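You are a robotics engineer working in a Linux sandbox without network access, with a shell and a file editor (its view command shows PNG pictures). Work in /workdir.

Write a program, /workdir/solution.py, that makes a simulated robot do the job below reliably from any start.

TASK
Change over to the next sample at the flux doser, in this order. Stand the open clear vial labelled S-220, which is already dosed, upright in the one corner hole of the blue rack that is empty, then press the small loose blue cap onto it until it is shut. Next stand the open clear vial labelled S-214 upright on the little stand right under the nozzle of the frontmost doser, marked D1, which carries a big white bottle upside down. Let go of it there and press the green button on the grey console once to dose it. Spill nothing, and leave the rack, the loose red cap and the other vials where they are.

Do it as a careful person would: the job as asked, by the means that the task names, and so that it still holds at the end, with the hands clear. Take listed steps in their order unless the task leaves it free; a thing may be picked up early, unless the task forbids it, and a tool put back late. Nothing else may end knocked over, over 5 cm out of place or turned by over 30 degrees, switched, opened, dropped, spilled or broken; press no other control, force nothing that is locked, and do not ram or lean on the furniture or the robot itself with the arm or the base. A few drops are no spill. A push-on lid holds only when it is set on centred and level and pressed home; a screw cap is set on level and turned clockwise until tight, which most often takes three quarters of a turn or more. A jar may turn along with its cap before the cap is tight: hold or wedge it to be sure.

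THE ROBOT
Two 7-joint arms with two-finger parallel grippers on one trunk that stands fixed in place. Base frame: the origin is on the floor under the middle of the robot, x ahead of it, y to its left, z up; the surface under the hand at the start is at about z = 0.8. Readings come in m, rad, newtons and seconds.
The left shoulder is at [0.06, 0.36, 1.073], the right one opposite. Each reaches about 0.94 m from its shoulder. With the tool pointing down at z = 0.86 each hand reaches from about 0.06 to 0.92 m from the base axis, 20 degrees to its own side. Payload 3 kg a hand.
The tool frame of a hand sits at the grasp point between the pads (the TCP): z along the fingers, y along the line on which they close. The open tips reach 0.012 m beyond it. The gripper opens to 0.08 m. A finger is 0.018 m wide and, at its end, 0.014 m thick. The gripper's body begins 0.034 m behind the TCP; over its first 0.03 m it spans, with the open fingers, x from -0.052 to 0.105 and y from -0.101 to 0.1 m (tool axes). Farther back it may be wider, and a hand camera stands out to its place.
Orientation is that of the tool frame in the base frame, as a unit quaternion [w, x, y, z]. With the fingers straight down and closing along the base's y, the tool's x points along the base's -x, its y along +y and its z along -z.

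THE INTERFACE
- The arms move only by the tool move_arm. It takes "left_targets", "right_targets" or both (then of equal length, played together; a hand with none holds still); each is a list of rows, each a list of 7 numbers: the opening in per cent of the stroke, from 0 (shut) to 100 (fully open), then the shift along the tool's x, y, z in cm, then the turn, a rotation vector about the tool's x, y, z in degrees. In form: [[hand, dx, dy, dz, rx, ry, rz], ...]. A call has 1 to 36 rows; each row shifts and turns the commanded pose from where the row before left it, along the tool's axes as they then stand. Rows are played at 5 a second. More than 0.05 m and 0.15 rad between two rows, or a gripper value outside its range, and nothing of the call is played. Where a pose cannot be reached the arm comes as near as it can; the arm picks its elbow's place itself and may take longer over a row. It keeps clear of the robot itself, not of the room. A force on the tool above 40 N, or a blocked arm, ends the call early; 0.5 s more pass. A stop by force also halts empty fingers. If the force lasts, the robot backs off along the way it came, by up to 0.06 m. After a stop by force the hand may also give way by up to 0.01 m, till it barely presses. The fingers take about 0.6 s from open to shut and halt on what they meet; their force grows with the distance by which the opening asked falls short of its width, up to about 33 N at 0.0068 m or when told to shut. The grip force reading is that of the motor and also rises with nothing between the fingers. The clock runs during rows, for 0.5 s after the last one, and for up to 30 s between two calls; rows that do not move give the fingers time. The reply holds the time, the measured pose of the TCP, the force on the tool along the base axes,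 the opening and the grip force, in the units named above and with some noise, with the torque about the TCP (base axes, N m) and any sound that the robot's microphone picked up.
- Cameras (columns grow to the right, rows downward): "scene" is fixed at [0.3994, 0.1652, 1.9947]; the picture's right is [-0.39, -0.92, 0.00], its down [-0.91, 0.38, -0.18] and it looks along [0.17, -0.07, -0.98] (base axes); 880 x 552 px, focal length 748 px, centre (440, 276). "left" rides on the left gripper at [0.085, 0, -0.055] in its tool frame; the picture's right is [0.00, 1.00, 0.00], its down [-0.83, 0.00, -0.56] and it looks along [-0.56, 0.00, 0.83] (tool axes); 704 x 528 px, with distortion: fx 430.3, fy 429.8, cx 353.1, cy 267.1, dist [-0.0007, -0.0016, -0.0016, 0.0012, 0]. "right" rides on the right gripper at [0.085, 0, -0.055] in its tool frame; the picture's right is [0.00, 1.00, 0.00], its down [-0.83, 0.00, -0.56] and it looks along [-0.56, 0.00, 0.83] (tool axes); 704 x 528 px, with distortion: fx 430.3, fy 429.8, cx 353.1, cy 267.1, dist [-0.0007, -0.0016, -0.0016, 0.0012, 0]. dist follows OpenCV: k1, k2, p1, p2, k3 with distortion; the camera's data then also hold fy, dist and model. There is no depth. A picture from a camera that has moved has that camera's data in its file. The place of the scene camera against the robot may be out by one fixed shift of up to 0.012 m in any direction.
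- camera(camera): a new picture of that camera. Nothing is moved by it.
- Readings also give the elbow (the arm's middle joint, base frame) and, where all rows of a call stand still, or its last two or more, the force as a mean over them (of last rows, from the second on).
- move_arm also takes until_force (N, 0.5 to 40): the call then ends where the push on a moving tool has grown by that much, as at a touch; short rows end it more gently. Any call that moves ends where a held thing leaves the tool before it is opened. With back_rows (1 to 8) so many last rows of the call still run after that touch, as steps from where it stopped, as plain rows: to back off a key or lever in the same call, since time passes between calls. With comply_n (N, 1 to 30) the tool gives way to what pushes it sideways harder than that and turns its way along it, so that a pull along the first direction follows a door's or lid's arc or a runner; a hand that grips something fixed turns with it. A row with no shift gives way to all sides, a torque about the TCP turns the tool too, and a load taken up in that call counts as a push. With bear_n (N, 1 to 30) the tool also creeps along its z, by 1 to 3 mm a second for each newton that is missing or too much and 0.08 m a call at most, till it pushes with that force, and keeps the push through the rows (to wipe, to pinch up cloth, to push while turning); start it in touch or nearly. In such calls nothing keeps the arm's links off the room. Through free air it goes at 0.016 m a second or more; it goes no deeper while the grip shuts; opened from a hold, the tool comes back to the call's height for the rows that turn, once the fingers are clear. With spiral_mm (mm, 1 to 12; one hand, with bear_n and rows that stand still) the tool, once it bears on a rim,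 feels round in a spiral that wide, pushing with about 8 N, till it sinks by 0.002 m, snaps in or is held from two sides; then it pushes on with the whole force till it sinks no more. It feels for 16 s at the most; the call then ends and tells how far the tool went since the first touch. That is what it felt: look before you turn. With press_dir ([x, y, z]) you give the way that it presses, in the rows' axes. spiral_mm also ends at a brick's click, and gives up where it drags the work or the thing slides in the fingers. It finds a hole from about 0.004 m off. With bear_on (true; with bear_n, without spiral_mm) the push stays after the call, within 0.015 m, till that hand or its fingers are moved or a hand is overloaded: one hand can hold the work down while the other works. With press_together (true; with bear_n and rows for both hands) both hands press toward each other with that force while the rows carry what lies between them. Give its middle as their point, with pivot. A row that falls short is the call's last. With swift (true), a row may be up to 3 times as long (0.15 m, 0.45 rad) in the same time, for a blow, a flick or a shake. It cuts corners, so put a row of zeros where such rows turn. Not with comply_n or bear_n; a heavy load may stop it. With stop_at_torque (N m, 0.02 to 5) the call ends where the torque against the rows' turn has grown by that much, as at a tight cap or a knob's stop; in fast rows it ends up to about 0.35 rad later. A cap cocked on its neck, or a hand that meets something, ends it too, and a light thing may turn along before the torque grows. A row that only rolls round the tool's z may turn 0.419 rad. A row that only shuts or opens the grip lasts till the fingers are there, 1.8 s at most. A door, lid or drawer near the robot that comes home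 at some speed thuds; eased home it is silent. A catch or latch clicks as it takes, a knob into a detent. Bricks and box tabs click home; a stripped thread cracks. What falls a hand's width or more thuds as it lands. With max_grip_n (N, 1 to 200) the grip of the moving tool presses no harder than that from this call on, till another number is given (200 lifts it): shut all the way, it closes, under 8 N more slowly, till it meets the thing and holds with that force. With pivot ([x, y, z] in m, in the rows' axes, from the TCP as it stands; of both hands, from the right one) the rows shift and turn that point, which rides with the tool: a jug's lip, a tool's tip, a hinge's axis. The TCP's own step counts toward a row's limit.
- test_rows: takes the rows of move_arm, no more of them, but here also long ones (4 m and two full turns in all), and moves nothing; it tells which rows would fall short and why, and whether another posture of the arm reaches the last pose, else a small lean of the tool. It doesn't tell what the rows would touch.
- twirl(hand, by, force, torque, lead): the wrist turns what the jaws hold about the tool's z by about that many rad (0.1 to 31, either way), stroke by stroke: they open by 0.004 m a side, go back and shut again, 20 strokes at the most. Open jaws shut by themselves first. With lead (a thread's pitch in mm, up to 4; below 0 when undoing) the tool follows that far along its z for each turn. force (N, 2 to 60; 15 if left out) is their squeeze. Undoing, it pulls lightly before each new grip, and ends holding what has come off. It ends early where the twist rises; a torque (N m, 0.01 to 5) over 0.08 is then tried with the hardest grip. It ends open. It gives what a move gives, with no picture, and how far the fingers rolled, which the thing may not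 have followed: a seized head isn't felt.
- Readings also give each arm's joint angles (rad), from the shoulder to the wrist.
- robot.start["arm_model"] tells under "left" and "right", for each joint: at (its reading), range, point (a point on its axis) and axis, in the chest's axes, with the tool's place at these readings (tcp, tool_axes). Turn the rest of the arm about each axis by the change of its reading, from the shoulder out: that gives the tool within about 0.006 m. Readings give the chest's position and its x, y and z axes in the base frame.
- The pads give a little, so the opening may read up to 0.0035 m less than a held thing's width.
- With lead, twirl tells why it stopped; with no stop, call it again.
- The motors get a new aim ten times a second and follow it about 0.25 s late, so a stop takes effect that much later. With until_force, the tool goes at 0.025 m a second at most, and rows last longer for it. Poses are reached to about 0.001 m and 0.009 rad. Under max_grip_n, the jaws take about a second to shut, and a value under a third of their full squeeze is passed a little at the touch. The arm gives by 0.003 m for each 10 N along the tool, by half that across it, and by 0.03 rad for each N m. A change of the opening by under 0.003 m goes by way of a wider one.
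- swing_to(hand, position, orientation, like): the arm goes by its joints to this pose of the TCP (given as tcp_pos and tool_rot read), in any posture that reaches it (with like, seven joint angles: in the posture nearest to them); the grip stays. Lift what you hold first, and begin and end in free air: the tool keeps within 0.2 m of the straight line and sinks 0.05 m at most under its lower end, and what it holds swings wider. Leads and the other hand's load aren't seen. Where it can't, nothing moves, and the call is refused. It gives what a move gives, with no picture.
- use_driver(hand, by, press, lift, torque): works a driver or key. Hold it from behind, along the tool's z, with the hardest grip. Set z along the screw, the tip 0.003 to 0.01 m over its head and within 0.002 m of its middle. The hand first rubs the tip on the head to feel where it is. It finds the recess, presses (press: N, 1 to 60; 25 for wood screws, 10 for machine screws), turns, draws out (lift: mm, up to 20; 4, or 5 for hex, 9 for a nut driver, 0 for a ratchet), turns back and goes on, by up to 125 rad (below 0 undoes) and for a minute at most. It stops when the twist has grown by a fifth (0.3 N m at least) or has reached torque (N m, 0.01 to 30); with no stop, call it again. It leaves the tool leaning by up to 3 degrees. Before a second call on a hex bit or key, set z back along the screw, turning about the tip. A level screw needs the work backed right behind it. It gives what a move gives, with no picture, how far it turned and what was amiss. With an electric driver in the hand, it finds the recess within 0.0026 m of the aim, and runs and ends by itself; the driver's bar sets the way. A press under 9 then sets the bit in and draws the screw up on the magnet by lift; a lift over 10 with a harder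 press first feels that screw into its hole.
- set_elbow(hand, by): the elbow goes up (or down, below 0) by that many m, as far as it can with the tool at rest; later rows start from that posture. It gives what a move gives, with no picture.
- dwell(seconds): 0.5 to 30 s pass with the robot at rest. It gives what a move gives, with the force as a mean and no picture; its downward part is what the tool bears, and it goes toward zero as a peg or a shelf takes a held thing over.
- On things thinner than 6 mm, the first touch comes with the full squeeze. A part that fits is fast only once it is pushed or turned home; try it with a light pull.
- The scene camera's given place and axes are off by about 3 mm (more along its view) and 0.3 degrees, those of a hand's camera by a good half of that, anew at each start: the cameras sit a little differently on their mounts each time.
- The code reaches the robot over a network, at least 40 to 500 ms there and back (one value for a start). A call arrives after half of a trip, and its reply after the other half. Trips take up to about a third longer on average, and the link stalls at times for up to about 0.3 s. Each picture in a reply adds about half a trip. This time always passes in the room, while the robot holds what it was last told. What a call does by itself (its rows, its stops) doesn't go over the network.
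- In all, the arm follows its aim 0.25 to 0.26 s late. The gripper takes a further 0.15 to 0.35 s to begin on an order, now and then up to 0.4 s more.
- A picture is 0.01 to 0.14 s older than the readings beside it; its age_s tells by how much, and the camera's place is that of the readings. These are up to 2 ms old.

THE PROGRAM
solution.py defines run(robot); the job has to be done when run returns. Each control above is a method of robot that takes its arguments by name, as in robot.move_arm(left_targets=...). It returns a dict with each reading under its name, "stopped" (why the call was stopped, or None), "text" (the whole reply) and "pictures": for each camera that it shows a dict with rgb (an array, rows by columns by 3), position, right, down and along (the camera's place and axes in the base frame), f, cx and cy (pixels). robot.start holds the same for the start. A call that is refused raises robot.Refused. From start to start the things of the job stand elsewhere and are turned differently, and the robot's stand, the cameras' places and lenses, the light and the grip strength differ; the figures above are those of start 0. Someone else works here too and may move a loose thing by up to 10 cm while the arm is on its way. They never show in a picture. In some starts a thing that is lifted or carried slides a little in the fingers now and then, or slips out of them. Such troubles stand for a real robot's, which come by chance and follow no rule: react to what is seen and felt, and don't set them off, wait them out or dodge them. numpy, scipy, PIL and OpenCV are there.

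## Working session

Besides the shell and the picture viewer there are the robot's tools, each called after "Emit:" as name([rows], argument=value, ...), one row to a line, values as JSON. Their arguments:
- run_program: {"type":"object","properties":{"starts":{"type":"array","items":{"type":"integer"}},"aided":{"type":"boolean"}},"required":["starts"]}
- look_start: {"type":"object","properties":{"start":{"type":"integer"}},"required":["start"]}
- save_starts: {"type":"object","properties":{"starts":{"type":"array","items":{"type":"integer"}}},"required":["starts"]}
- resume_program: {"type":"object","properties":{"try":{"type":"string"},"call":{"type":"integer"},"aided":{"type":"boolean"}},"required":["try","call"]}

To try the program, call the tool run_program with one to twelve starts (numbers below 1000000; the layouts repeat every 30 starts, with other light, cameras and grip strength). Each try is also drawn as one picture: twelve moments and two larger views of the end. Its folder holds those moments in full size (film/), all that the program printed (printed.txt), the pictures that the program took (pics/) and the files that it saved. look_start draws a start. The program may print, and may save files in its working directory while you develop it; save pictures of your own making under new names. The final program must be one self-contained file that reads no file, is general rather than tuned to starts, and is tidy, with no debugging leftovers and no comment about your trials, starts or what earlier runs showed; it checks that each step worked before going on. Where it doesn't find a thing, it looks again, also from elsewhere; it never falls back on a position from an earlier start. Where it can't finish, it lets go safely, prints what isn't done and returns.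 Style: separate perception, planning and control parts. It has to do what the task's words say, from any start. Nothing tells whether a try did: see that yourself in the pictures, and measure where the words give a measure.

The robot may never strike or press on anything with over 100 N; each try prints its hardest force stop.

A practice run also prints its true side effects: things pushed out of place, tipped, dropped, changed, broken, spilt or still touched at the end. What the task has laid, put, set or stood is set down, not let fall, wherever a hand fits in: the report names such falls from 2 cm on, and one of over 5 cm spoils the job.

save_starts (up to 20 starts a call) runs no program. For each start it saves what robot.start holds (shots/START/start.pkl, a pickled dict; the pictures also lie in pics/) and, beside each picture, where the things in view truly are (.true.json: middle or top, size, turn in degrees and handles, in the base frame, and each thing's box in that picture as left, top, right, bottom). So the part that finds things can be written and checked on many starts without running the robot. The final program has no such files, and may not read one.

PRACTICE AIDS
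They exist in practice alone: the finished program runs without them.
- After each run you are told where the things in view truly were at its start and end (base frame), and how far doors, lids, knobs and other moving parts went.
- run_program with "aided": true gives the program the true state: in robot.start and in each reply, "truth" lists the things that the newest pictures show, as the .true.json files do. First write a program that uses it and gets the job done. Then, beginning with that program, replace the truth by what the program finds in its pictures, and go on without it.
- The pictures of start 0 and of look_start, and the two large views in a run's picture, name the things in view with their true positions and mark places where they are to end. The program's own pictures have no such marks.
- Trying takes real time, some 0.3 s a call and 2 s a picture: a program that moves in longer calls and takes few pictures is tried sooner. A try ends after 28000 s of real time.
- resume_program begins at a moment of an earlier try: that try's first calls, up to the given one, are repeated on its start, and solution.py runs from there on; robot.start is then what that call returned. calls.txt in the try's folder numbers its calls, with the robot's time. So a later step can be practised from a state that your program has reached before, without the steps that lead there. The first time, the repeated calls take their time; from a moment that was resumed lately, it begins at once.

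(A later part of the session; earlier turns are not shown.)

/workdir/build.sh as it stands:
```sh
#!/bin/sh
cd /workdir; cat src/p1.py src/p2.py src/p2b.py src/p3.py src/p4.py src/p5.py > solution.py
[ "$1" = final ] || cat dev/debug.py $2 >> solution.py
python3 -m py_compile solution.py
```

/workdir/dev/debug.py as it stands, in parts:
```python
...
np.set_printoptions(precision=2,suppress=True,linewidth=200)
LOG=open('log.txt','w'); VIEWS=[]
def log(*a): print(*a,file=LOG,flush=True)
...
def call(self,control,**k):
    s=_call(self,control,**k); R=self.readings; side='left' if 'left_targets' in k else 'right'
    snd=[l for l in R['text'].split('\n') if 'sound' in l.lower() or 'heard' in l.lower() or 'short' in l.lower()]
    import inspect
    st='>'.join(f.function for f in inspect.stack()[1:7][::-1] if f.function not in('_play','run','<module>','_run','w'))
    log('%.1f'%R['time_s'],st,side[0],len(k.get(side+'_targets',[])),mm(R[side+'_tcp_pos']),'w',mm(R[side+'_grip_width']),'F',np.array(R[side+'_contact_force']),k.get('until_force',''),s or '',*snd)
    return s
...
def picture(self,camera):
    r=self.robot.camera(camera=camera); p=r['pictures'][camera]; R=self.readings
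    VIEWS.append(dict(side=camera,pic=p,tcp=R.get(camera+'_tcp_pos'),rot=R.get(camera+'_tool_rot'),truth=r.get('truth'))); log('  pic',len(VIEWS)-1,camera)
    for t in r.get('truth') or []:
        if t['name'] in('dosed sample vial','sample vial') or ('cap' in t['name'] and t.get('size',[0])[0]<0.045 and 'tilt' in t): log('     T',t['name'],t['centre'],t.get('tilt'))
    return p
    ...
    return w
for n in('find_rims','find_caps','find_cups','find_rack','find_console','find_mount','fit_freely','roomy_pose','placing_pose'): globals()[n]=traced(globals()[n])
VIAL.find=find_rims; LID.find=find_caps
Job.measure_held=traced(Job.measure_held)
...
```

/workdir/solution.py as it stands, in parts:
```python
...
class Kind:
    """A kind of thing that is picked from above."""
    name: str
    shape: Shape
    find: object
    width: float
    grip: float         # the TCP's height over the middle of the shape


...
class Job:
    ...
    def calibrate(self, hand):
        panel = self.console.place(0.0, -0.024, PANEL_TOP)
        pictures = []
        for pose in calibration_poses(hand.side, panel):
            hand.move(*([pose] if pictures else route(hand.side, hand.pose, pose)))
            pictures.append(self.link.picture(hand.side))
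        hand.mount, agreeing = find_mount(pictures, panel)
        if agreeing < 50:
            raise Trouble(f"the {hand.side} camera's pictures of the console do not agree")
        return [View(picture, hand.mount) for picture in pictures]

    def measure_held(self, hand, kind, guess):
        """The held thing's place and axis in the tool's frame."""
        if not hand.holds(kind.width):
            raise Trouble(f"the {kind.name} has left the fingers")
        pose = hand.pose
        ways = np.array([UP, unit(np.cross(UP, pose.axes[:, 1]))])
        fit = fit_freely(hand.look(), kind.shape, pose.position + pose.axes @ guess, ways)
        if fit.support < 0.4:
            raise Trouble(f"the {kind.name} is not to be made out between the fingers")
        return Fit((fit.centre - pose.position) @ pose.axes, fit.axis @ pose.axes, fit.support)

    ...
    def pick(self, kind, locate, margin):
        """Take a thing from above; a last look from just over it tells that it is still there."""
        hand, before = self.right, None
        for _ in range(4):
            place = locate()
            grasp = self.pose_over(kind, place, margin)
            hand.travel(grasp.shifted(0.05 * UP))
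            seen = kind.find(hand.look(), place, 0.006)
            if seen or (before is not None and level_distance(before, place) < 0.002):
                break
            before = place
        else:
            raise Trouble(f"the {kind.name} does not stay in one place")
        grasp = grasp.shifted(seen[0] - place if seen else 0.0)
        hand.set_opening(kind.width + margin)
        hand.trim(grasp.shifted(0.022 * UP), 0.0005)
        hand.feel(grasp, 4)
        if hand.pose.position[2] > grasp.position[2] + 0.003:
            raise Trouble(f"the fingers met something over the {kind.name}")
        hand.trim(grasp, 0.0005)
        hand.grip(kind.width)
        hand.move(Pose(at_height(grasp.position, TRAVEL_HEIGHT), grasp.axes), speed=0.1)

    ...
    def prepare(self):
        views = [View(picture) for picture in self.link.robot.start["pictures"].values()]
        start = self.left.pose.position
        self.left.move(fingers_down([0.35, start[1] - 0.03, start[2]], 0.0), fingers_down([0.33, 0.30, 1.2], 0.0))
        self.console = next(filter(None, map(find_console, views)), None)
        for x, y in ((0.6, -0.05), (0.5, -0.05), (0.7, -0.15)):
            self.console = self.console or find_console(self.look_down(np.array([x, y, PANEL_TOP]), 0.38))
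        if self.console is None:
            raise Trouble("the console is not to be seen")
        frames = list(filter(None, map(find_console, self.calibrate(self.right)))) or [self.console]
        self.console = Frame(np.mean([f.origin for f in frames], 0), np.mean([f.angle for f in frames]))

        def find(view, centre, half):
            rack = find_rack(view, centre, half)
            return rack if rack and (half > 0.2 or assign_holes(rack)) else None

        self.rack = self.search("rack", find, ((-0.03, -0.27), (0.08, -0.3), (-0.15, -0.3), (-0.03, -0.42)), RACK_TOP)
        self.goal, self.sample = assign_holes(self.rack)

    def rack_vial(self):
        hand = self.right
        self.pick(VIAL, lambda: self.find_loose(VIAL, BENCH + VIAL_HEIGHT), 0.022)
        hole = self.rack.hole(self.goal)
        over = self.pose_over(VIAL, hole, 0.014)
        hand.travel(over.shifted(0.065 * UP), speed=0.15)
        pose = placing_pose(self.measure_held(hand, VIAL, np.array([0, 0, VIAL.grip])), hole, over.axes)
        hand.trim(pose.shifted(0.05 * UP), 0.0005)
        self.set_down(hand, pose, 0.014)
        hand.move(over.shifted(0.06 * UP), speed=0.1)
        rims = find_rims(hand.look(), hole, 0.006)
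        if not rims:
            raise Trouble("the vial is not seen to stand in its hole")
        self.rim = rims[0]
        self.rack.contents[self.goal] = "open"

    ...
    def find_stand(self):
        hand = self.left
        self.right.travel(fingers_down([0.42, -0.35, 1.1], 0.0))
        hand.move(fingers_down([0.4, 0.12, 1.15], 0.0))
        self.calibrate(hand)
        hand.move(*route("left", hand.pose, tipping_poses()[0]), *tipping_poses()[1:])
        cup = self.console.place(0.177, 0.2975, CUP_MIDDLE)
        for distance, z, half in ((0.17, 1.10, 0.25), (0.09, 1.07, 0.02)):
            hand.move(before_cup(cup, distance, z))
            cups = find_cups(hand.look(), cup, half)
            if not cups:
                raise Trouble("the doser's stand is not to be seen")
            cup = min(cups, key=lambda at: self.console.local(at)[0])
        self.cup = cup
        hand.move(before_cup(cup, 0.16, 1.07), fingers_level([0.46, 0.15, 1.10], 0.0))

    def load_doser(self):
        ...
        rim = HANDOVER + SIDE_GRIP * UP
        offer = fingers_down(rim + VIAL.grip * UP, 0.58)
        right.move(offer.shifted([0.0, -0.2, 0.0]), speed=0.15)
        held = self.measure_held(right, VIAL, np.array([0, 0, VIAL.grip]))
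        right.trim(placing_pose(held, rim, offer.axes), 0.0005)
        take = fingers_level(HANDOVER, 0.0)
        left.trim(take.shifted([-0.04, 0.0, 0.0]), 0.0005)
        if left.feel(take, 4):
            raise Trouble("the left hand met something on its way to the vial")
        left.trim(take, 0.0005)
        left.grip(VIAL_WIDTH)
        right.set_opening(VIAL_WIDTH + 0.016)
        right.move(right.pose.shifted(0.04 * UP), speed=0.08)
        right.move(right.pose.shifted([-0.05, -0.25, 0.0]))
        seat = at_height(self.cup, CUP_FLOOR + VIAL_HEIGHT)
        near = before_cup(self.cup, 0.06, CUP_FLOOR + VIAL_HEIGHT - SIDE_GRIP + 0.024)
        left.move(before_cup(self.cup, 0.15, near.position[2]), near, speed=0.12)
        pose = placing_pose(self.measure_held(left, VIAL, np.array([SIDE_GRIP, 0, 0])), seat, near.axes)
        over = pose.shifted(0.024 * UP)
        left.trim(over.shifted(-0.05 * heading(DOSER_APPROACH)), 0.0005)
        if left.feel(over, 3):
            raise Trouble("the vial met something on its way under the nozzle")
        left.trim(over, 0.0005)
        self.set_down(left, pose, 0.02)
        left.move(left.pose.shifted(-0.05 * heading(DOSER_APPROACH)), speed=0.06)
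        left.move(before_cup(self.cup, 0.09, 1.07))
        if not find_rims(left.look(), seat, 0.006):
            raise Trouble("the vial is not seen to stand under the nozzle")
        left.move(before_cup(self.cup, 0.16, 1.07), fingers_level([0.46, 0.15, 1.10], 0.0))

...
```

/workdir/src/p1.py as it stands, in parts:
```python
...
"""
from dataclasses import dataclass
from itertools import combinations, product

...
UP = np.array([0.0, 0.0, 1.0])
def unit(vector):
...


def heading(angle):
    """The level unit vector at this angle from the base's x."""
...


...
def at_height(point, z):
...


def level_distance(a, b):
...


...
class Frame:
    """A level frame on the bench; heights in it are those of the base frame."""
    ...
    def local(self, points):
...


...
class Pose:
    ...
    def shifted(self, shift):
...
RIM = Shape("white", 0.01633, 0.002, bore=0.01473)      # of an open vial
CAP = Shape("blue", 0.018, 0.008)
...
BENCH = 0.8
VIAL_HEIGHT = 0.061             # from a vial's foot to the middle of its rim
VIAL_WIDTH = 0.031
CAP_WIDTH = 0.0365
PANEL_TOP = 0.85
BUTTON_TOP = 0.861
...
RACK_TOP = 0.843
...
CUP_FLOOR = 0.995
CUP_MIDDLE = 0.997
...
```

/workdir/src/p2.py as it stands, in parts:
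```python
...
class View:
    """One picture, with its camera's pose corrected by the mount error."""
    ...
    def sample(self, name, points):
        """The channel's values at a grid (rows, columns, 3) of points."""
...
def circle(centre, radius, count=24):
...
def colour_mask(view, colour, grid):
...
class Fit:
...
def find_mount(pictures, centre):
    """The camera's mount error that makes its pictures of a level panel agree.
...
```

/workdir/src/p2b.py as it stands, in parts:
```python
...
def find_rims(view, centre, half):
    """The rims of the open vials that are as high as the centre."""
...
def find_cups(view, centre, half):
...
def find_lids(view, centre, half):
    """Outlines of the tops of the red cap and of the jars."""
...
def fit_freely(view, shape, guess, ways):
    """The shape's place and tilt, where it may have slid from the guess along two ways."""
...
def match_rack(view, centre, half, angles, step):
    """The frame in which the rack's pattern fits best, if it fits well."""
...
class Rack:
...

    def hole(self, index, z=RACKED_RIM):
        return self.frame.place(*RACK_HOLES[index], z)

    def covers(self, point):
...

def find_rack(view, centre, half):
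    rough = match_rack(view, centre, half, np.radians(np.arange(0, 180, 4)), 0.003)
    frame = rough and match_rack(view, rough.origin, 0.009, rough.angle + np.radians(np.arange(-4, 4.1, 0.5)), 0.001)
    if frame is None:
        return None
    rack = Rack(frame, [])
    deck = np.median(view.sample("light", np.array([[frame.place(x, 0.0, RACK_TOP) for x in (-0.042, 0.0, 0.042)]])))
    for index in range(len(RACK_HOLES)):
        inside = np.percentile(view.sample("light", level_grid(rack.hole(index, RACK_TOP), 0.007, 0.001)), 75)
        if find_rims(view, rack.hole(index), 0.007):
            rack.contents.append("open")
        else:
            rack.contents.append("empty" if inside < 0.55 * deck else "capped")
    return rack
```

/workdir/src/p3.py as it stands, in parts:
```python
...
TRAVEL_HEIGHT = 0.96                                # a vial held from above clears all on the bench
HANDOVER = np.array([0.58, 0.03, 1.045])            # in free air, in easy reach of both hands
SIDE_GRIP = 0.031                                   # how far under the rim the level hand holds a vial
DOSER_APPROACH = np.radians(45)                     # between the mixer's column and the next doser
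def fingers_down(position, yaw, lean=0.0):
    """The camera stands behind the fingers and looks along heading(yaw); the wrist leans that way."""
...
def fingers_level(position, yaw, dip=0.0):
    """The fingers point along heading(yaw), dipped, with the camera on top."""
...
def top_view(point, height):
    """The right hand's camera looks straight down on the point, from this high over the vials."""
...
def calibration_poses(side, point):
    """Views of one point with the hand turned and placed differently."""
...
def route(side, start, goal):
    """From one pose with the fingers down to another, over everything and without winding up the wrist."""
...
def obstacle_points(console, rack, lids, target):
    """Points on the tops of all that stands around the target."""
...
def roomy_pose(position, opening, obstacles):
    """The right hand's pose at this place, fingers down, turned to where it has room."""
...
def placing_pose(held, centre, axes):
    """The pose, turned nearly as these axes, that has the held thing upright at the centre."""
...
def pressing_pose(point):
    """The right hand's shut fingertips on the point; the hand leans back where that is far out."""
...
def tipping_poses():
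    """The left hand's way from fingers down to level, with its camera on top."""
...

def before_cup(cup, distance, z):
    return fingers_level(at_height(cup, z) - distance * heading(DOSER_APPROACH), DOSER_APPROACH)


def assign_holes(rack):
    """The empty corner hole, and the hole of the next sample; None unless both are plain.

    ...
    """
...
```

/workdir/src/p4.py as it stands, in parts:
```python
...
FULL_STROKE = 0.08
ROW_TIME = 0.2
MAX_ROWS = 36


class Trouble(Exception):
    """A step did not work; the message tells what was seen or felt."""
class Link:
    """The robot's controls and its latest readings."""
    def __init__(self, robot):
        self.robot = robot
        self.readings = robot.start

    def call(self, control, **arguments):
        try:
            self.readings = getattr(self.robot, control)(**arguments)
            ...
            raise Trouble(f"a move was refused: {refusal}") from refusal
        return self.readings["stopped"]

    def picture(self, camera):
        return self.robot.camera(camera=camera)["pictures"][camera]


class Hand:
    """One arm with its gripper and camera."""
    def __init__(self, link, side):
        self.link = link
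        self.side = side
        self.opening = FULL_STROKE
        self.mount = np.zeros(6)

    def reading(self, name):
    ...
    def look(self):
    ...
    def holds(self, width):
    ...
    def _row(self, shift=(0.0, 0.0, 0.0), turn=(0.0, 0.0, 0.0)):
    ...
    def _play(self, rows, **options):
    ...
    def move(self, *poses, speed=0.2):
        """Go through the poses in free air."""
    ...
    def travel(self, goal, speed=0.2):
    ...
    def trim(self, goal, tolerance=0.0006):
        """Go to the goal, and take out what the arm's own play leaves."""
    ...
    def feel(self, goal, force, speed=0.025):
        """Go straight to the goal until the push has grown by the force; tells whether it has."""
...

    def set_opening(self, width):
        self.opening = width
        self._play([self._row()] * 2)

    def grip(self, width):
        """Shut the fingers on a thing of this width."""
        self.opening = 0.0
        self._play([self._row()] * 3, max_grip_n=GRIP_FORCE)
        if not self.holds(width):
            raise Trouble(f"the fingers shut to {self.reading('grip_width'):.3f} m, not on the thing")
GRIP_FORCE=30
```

```bash
cd /workdir; python3 - <<'E'
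s=open('src/p2b.py').read()
s=s.replace('''def find_rack(view, centre, half):
    rough = match_rack(view, centre, half, np.radians(np.arange(0, 180, 4)), 0.003)
''','''def find_rack(view, centre, half, angle):
    """The rack with what its holes hold; its frame is turned by under a right angle from the given one."""
    rough = match_rack(view, centre, half, angle + np.radians(np.arange(-88, 92, 4)), 0.003)
''')
s=s.replace('''    def hole(self, index''','''    def hole(self, index''')
s+='''

def shows_hole(view, centre):
    """Whether a dark hole in the blue deck lies at this place."""
    deck = colour_mask(view, "blue", circle(centre, 0.0205)[None])
    dark = view.sample("light", circle(centre, 0.011)[None]) < 45
    return min(deck.mean(), dark.mean())
'''
open('src/p2b.py','w').write(s)
s=open('src/p4.py').read()
s=s.replace('''        self.readings = robot.start

''','''        self.readings = robot.start
        self.sounds = ""

''')
s=s.replace('''        return self.readings["stopped"]

    def picture(self, camera):
        return self.robot.camera(camera=camera)["pictures"][camera]
''','''        self._listen(self.readings)
        return self.readings["stopped"]

    def picture(self, camera):
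        reply = self.robot.camera(camera=camera)
        self._listen(reply)
        return reply["pictures"][camera]

    def _listen(self, reply):
        self.sounds += "".join(line for line in reply["text"].splitlines() if "heard" in line)
''')
s=s.replace('''        self.opening = FULL_STROKE
''','''        self.opening = FULL_STROKE
        self.opening_before_grip = FULL_STROKE
''')
s=s.replace('''    def set_opening(self, width):
        self.opening = width
        self._play([self._row()] * 2)
''','''    def set_opening(self, width):
        if width != self.opening:
            self.opening = width
            self._play([self._row()] * 2)

    def release(self):
        self.set_opening(self.opening or self.opening_before_grip)
''')
s=s.replace('''        self.opening = 0.0
        self._play''','''        self.opening_before_grip, self.opening = self.opening, 0.0
        self._play''')
s=s.replace('''        if not self.holds(width):
            raise Trouble(f"the fingers shut to {self.reading('grip_width'):.3f} m, not on the thing")
GRIP_FORCE=30
''','''        if not self.holds(width):
            raise Trouble(f"the fingers shut to {self.reading('grip_width'):.3f} m, not on the thing")
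''')
s=s.replace("MAX_ROWS = 36\n","MAX_ROWS = 36\nGRIP_FORCE = 32\n")
open('src/p4.py','w').write(s)
s=open('src/p3.py').read()
s=s.replace('''def assign_holes''','''def waiting_pose(side):
    """Out of the other hand's way; for the left hand once it is level."""
    return fingers_level([0.46, 0.15, 1.10], 0.0) if side == "left" else fingers_down([0.42, -0.35, 1.1], 0.0)


def assign_holes''')
open('src/p3.py','w').write(s)
E
cat > src/p5.py <<'E'


# ----------------------------------------------------------------------------
# Job
# ----------------------------------------------------------------------------

ATTEMPTS = 4
LOOSE_SPOTS = ((-0.18, -0.15), (-0.05, -0.25), (-0.22, 0.0), (-0.22, -0.33))        # about the green button
RACK_SPOTS = ((-0.03, -0.27), (0.08, -0.3), (-0.15, -0.3), (-0.03, -0.42))
STAND_SPOT = (0.18, 0.3)


@dataclass
class Kind:
    """A kind of thing that is picked from above."""
    name: str
    shape: Shape
    find: Callable
    width: float
    grip: float         # the TCP's height over the middle of the shape


VIAL = Kind("vial", RIM, find_rims, VIAL_WIDTH, -0.004)
BLUE_CAP = Kind("blue cap", CAP, find_caps, CAP_WIDTH, 0.0095)


class Job:
    """The steps of the job. Each starts from what it sees, so that it can be tried again."""

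    def __init__(self, robot):
        self.link = Link(robot)
        self.left = Hand(self.link, "left")
        self.right = Hand(self.link, "right")
        self.console = None
        self.rack = None
        self.goal_hole = self.sample_hole = None
        self.stand = None
        self.lids = []
        self.picked = None          # the kind of the thing last picked, and the grasp that took it
        self.cap_shut = False
        self.left_is_level = False
        self.offered = False        # the next vial has been brought to the stand
        self.pressed = False

    # Looking

    def look_down(self, point, height):
        self.right.set_opening(FULL_STROKE)
        self.right.travel(top_view(point, height))
        view = self.right.look()
        self.lids += find_lids(view, point, 0.25)
        return view

    def guesses(self, find, spots, z, last=None):
        """Where a thing was last, and then where it shows from high over one spot after another."""
        if last is not None:
            yield last
        for x, y in spots:
            centre = self.console.place(x, y, z)
            yield from find(self.look_down(centre, 0.38), centre, 0.3)[:1]

    def find_loose(self, kind, z):
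        """The place of a thing that stands by itself on the bench."""
        def find(view, centre, half):
            return [place for place in kind.find(view, centre, half) if not self.rack.covers(place)]

        for guess in self.guesses(find, LOOSE_SPOTS, z):
            for place in find(self.look_down(guess, 0.22), guess, 0.12):
                return place
        raise Trouble(f"no loose {kind.name} is to be seen on the bench")

    def survey_rack(self):
        angle = self.rack.frame.angle if self.rack else 0.0

        def find(view, centre, half):
            return [rack.frame.origin for rack in [find_rack(view, centre, half, angle)] if rack]

        for guess in self.guesses(find, RACK_SPOTS, RACK_TOP, self.rack and self.rack.frame.origin):
            rack = find_rack(self.look_down(guess, 0.22), guess, 0.015, angle)
            if rack and (self.rack or assign_holes(rack)):
                if not self.rack:
                    self.goal_hole, self.sample_hole = assign_holes(rack)
                self.rack = rack
                return
        raise Trouble("the rack, with one empty corner and one open sample, is not to be seen")

    def calibrate(self, hand):
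        """Find how the hand's camera sits on its mount; gives the views of the console that this took."""
        panel = self.console.place(0.0, -0.024, PANEL_TOP)
        pictures = []
        for pose in calibration_poses(hand.side, panel):
            hand.move(*([pose] if pictures else route(hand.side, hand.pose, pose)))
            pictures.append(self.link.picture(hand.side))
        hand.mount, agreeing = find_mount(pictures, panel)
        if agreeing < 50:
            raise Trouble(f"the {hand.side} camera's pictures of the console do not agree")
        return [View(picture, hand.mount) for picture in pictures]

    def measure_held(self, hand, kind, view):
        """The held thing's place and axis in the tool's frame."""
        if not hand.holds(kind.width):
            raise Trouble(f"the {kind.name} has left the fingers")
        pose = hand.pose
        guess = pose.position + (SIDE_GRIP if hand is self.left else -kind.grip) * UP
        fit = fit_freely(view, kind.shape, guess, np.array([UP, unit(np.cross(UP, pose.axes[:, 1]))]))
        if fit.support < 0.4:
            raise Trouble(f"the {kind.name} is not to be made out between the fingers")
        return Fit((fit.centre - pose.position) @ pose.axes, fit.axis @ pose.axes, fit.support)

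    def look_at_stand(self, distance=0.09, z=1.07):
        self.left.move(before_stand(self.stand, distance, z))
        return self.left.look()

    def vial_is_on_stand(self):
        rim = at_height(self.stand, CUP_FLOOR + VIAL_HEIGHT)
        return any(find_rims(self.look_at_stand(*place), rim, 0.006) for place in ((0.09, 1.07), (0.07, 1.09)))

    # Handling

    def pose_over(self, kind, centre, margin):
        obstacles = obstacle_points(self.console, self.rack, self.lids, centre)
        return roomy_pose(centre + kind.grip * UP, kind.width + margin, obstacles)

    def pick(self, kind, locate, margin):
        """Take a thing from above, once two looks in a row have found it in the same place."""
        hand, before = self.right, None
        for _ in range(ATTEMPTS):
            place = locate()
            grasp = self.pose_over(kind, place, margin)
            hand.travel(grasp.shifted(0.05 * UP))
            seen = kind.find(hand.look(), place, 0.006)
            if seen or (before is not None and level_distance(before, place) < 0.002):
                break
            before = place
        else:
            raise Trouble(f"the {kind.name} does not stay in one place")
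        grasp = grasp.shifted(seen[0] - place if seen else 0.0)
        hand.set_opening(kind.width + margin)
        hand.trim(grasp.shifted(0.022 * UP))
        if hand.feel(grasp, 4) and hand.pose.position[2] > grasp.position[2] + 0.003:
            raise Trouble(f"the fingers met something over the {kind.name}")
        hand.trim(grasp, 0.001)
        self.picked = kind, grasp
        hand.grip(kind.width)
        hand.move(Pose(at_height(grasp.position, TRAVEL_HEIGHT), grasp.axes), speed=0.1)

    def set_down(self, hand, kind, pose):
        """Lower the held thing until it stands, as it should at this pose."""
        touched = hand.feel(pose.shifted(0.004 * UP), 3) or hand.feel(pose.shifted(-0.012 * UP), 2.5, speed=0.008)
        if not hand.holds(kind.width):
            raise Trouble(f"the {kind.name} has left the fingers")
        if not touched or hand.pose.position[2] > pose.position[2] + 0.008:
            raise Trouble(f"the {kind.name} did not come to stand where it should")

    def press_cap_on(self, rim):
        """Centre the held cap over the rim, touch lightly, and press only if it has gone over the rim."""
        hand = self.right
        over = self.pose_over(BLUE_CAP, rim, 0.012)
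        for _ in range(2 * ATTEMPTS):
            hover = over.shifted(0.05 * UP)
            hand.travel(hover) if level_distance(hand.pose.position, rim) > 0.01 else hand.move(hover, speed=0.08)
            view = hand.look()
            held = self.measure_held(hand, BLUE_CAP, view)
            rims = find_rims(view, rim, 0.006)
            if not rims:
                raise Trouble("the rim of the racked vial is not to be seen under the cap")
            if np.hypot(*held.axis[:2]) > 0.2 or np.hypot(*held.centre[:2]) > 0.007:
                raise Trouble("the cap sits askew in the fingers")
            pose = placing_pose(held, rims[0], over.axes)
            hand.trim(pose.shifted(0.008 * UP), 0.0005)
            self.link.sounds = ""
            hand.feel(pose.shifted(-0.012 * UP), 2.5, speed=0.004)
            if "snap" in self.link.sounds or hand.pose.position[2] < pose.position[2] + 0.0025:
                hand.feel(hand.pose.shifted(-0.012 * UP), 15, speed=0.004)
            if "snap" in self.link.sounds:
                self.cap_shut = True
                return
        raise Trouble("the cap does not snap on")

    def hand_over(self):
        """Pass the vial from the right hand's fingers down to the left hand's level ones."""
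        right, left = self.right, self.left
        take = fingers_level(HANDOVER, 0.0)
        offer = fingers_down(HANDOVER + (SIDE_GRIP + VIAL.grip) * UP, HANDOVER_YAW)
        left.move(take.shifted([-0.1, 0.0, 0.0]))
        left.set_opening(VIAL_WIDTH + 0.02)
        right.travel(offer.shifted([0.0, -0.2, 0.0]), speed=0.15)
        right.move(offer.shifted([0.0, -0.07, 0.0]), speed=0.15)
        held = self.measure_held(right, VIAL, right.look())
        right.trim(placing_pose(held, HANDOVER + SIDE_GRIP * UP, offer.axes), 0.001)
        left.move(take.shifted([-0.04, 0.0, 0.0]), speed=0.1)
        if left.feel(take, 4):
            raise Trouble("the left hand met something on its way to the vial")
        left.trim(take, 0.001)
        left.grip(VIAL_WIDTH)
        right.set_opening(VIAL_WIDTH + 0.016)
        right.move(right.pose.shifted(0.04 * UP), speed=0.08)
        right.move(right.pose.shifted([-0.05, -0.25, 0.0]))

    def stand_under_nozzle(self):
        """Carry the vial in between the nozzle and the stand's rim, and lower it."""
        hand, lift = self.left, 0.024
        rim = at_height(self.stand, CUP_FLOOR + VIAL_HEIGHT)
        near = before_stand(self.stand, 0.075, rim[2] - SIDE_GRIP + lift)
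        hand.move(before_stand(self.stand, 0.15, near.position[2]), near, speed=0.12)
        pose = placing_pose(self.measure_held(hand, VIAL, hand.look()), rim, near.axes)
        over = pose.shifted(lift * UP)
        hand.trim(over.shifted(-0.05 * heading(DOSER_APPROACH)), 0.001)
        self.offered = True
        if hand.feel(over, 3):
            raise Trouble("the vial met something on its way under the nozzle")
        hand.trim(over, 0.001)
        self.set_down(hand, VIAL, pose)
        hand.release()
        hand.move(hand.pose.shifted(-0.05 * heading(DOSER_APPROACH)), speed=0.06)

    def withdraw_left(self):
        hand = self.left
        if level_distance(hand.pose.position, self.stand) < 0.16:
            hand.move(before_stand(self.stand, 0.17, hand.pose.position[2]), speed=0.1)
        elif level_distance(hand.pose.position, HANDOVER) < 0.09:
            hand.move(fingers_level(HANDOVER - [0.1, 0.0, 0.0], 0.0), speed=0.1)
        hand.move(waiting_pose("left"))

    def put_back(self):
        """Set what the right hand holds down where it was taken."""
        kind, grasp = self.picked
        self.right.travel(grasp.shifted(0.06 * UP), speed=0.12)
        self.right.trim(grasp.shifted(0.055 * UP), 0.001)
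        self.right.feel(grasp.shifted(0.012 * UP), 3) or self.right.feel(grasp.shifted(-0.012 * UP), 2.5, speed=0.008)

    def recover(self):
        """Free the right hand and bring both hands clear; the left one keeps a vial that it holds."""
        left, right = self.left, self.right
        if self.left_is_level and not left.holds(VIAL_WIDTH):
            left.release()
            self.withdraw_left()
        if self.picked and right.holds(self.picked[0].width) and not left.holds(VIAL_WIDTH):
            self.put_back()
        right.release()
        right.move(right.pose.shifted(0.05 * UP), speed=0.08)
        right.travel(waiting_pose("right"))
        if left.holds(VIAL_WIDTH):
            left.move(left.pose.shifted(max(0.0, 1.048 - left.pose.position[2]) * UP), speed=0.03)
            self.withdraw_left()

    # Steps

    def find_console(self):
        views = [View(picture) for picture in self.link.robot.start["pictures"].values()]
        x, y, z = self.left.pose.position
        self.left.move(fingers_down([min(x, 0.35), y - 0.03, z], 0.0), fingers_down([0.33, 0.30, 1.2], 0.0))
        self.console = next(filter(None, map(find_console, views)), None)
        for x, y in ((0.6, -0.05), (0.5, -0.05), (0.7, -0.15)):
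            self.console = self.console or find_console(self.look_down(np.array([x, y, PANEL_TOP]), 0.38))
        if self.console is None:
            raise Trouble("the console is not to be seen")
        frames = list(filter(None, map(find_console, self.calibrate(self.right)))) or [self.console]
        self.console = Frame(np.mean([f.origin for f in frames], 0), np.mean([f.angle for f in frames]))

    def rack_dosed_vial(self):
        hand = self.right
        self.survey_rack()
        if self.rack.contents[self.goal_hole] == "open":
            return
        self.pick(VIAL, lambda: self.find_loose(VIAL, BENCH + VIAL_HEIGHT), 0.022)
        rim = self.rack.hole(self.goal_hole)
        over = self.pose_over(VIAL, rim, 0.014)
        hand.travel(over.shifted(0.095 * UP), speed=0.15)
        view = hand.look()
        pose = placing_pose(self.measure_held(hand, VIAL, view), rim, over.axes)
        if not shows_hole(view, at_height(rim, RACK_TOP)) > 0.3:
            raise Trouble("the empty hole is not under the vial")
        hand.trim(pose.shifted(0.05 * UP), 0.001)
        self.set_down(hand, VIAL, pose)
        hand.set_opening(VIAL_WIDTH + 0.014)
        hand.move(over.shifted(0.06 * UP), speed=0.1)
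        if not find_rims(hand.look(), rim, 0.006):
            raise Trouble("the vial is not seen to stand in its hole")

    def cap_dosed_vial(self):
        hand = self.right
        self.survey_rack()
        rim = self.rack.hole(self.goal_hole)
        if not self.cap_shut:
            self.pick(BLUE_CAP, lambda: self.find_loose(BLUE_CAP, BENCH + CAP.height / 2), 0.016)
            self.press_cap_on(rim)
            hand.set_opening(CAP_WIDTH + 0.012)
            hand.move(hand.pose.shifted(0.05 * UP), speed=0.1)
            fit = fit_freely(hand.look(), CAP, rim, np.eye(3)[[2, 0]])

    def find_stand(self):
        hand = self.left
        self.right.travel(waiting_pose("right"))
        if not self.left_is_level:
            hand.move(fingers_down([0.4, 0.12, 1.15], 0.0))
            self.calibrate(hand)
            down, *tipping = tipping_poses()
            hand.move(*route("left", hand.pose, down), *tipping)
            self.left_is_level = True
        self.stand = self.console.place(*STAND_SPOT, CUP_MIDDLE)
        far_views = (self.look_at_stand(*place) for place in ((0.17, 1.10), (0.2, 1.13), (0.14, 1.07)))
        cups = next(filter(None, (find_cups(view, self.stand, 0.08) for view in far_views)), None)
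        if not cups:
            raise Trouble("the doser's stand is not to be seen")
        self.stand = min(cups, key=lambda cup: self.console.local(cup)[0])
        self.stand = next(iter(find_cups(self.look_at_stand(), self.stand, 0.01)), self.stand)
        self.withdraw_left()

    def load_doser(self):
        def locate():
            self.survey_rack()
            if self.rack.contents[self.sample_hole] == "open":
                return find_rims(self.right.look(), self.rack.hole(self.sample_hole), 0.007)[0]
            return self.find_loose(VIAL, BENCH + VIAL_HEIGHT)

        if not self.left.holds(VIAL_WIDTH) and not self.offered:
            self.pick(VIAL, locate, 0.010)
            self.hand_over()
        if self.left.holds(VIAL_WIDTH):
            self.stand_under_nozzle()
        if not self.vial_is_on_stand():
            raise Trouble("the vial is not seen to stand under the nozzle")
        self.withdraw_left()

    def dose(self):
        hand = self.right
        if not self.pressed:
            pose = pressing_pose(at_height(self.console.origin, BUTTON_TOP))
            hand.travel(pose.shifted(0.03 * UP))
            hand.set_opening(0.0)
            hand.trim(pose.shifted(0.006 * UP), 0.001)
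            self.link.sounds = ""
            hand.feel(pose.shifted(-0.012 * UP), 10, speed=0.008)
            self.pressed = "click" in self.link.sounds
            hand.move(pose.shifted(0.03 * UP), speed=0.1)
        hand.travel(waiting_pose("right"))
        if not self.pressed:
            raise Trouble("the green button did not click")
        self.link.call("dwell", seconds=4)


def attempt(job, step):
    """Try a step a few times; gives the last trouble, or None once it has worked."""
    for _ in range(ATTEMPTS):
        try:
            step()
            return None
        except Trouble as trouble:
            last = trouble
        for _ in range(2):
            with suppress(Trouble):
                job.recover()
                break
    return last


def run(robot):
    job = Job(robot)
    steps = [("find the console", job.find_console),
             ("stand S-220 in the rack", job.rack_dosed_vial),
             ("cap S-220", job.cap_dosed_vial),
             ("find the stand of doser D1", job.find_stand),
             ("stand S-214 under the nozzle", job.load_doser),
             ("press the green button", job.dose)]
    for index, (_, step) in enumerate(steps):
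        trouble = attempt(job, step)
        if trouble:
            print(f"Stopped because {trouble}. Not done: {'; '.join(name for name, _ in steps[index:])}.")
            return
    print("Done.")
E
sed -i 's/before_cup(cup, distance, z)/before_stand(stand, distance, z)/; s/at_height(cup, z) - distance/at_height(stand, z) - distance/; s/^SIDE_GRIP = /HANDOVER_YAW = 0.58                                 # of the right hand: its palm and camera pass the left ones\nSIDE_GRIP = /' src/p3.py
sed -i 's/^from dataclasses import dataclass/from contextlib import suppress\nfrom dataclasses import dataclass/; s/^from itertools import combinations, product/from itertools import combinations, product\nfrom typing import Callable/' src/p1.py
python3 - <<'E'
s=open('/workdir/dev/debug.py').read()
s=s.replace("LID.find","BLUE_CAP.find").replace("'placing_pose')","'placing_pose','shows_hole')")
s=s.replace("""    r=self.robot.camera(camera=camera); p=r['pictures'][camera]; R=self.readings""","""    r=self.robot.camera(camera=camera); p=r['pictures'][camera]; R=self.readings; self._listen(r)""")
s=s.replace("""        if t['name'] in('dosed sample vial','sample vial') or ('cap' in t['name'] and t.get('size',[0])[0]<0.045 and 'tilt' in t): log('     T',t['name'],t['centre'],t.get('tilt'))""",
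"""        k=(t['name'],tuple(t.get('centre',())),t.get('tilt'))
        if ('vial' in t['name']) and k not in SEEN: SEEN.add(k); log('     T',*k)""")
s=s.replace("VIEWS=[]","VIEWS=[]; SEEN=set()")
s=s.replace("s or '',*snd)","(s or '').replace('the force on the tool changed by as much as was asked; the commanded pose now lies on the row\\'s line, as far along as the tool got','TOUCH'),*snd)")
open('/workdir/dev/debug.py','w').write(s)
E
./build.sh dev
```

```text
(no output)
```

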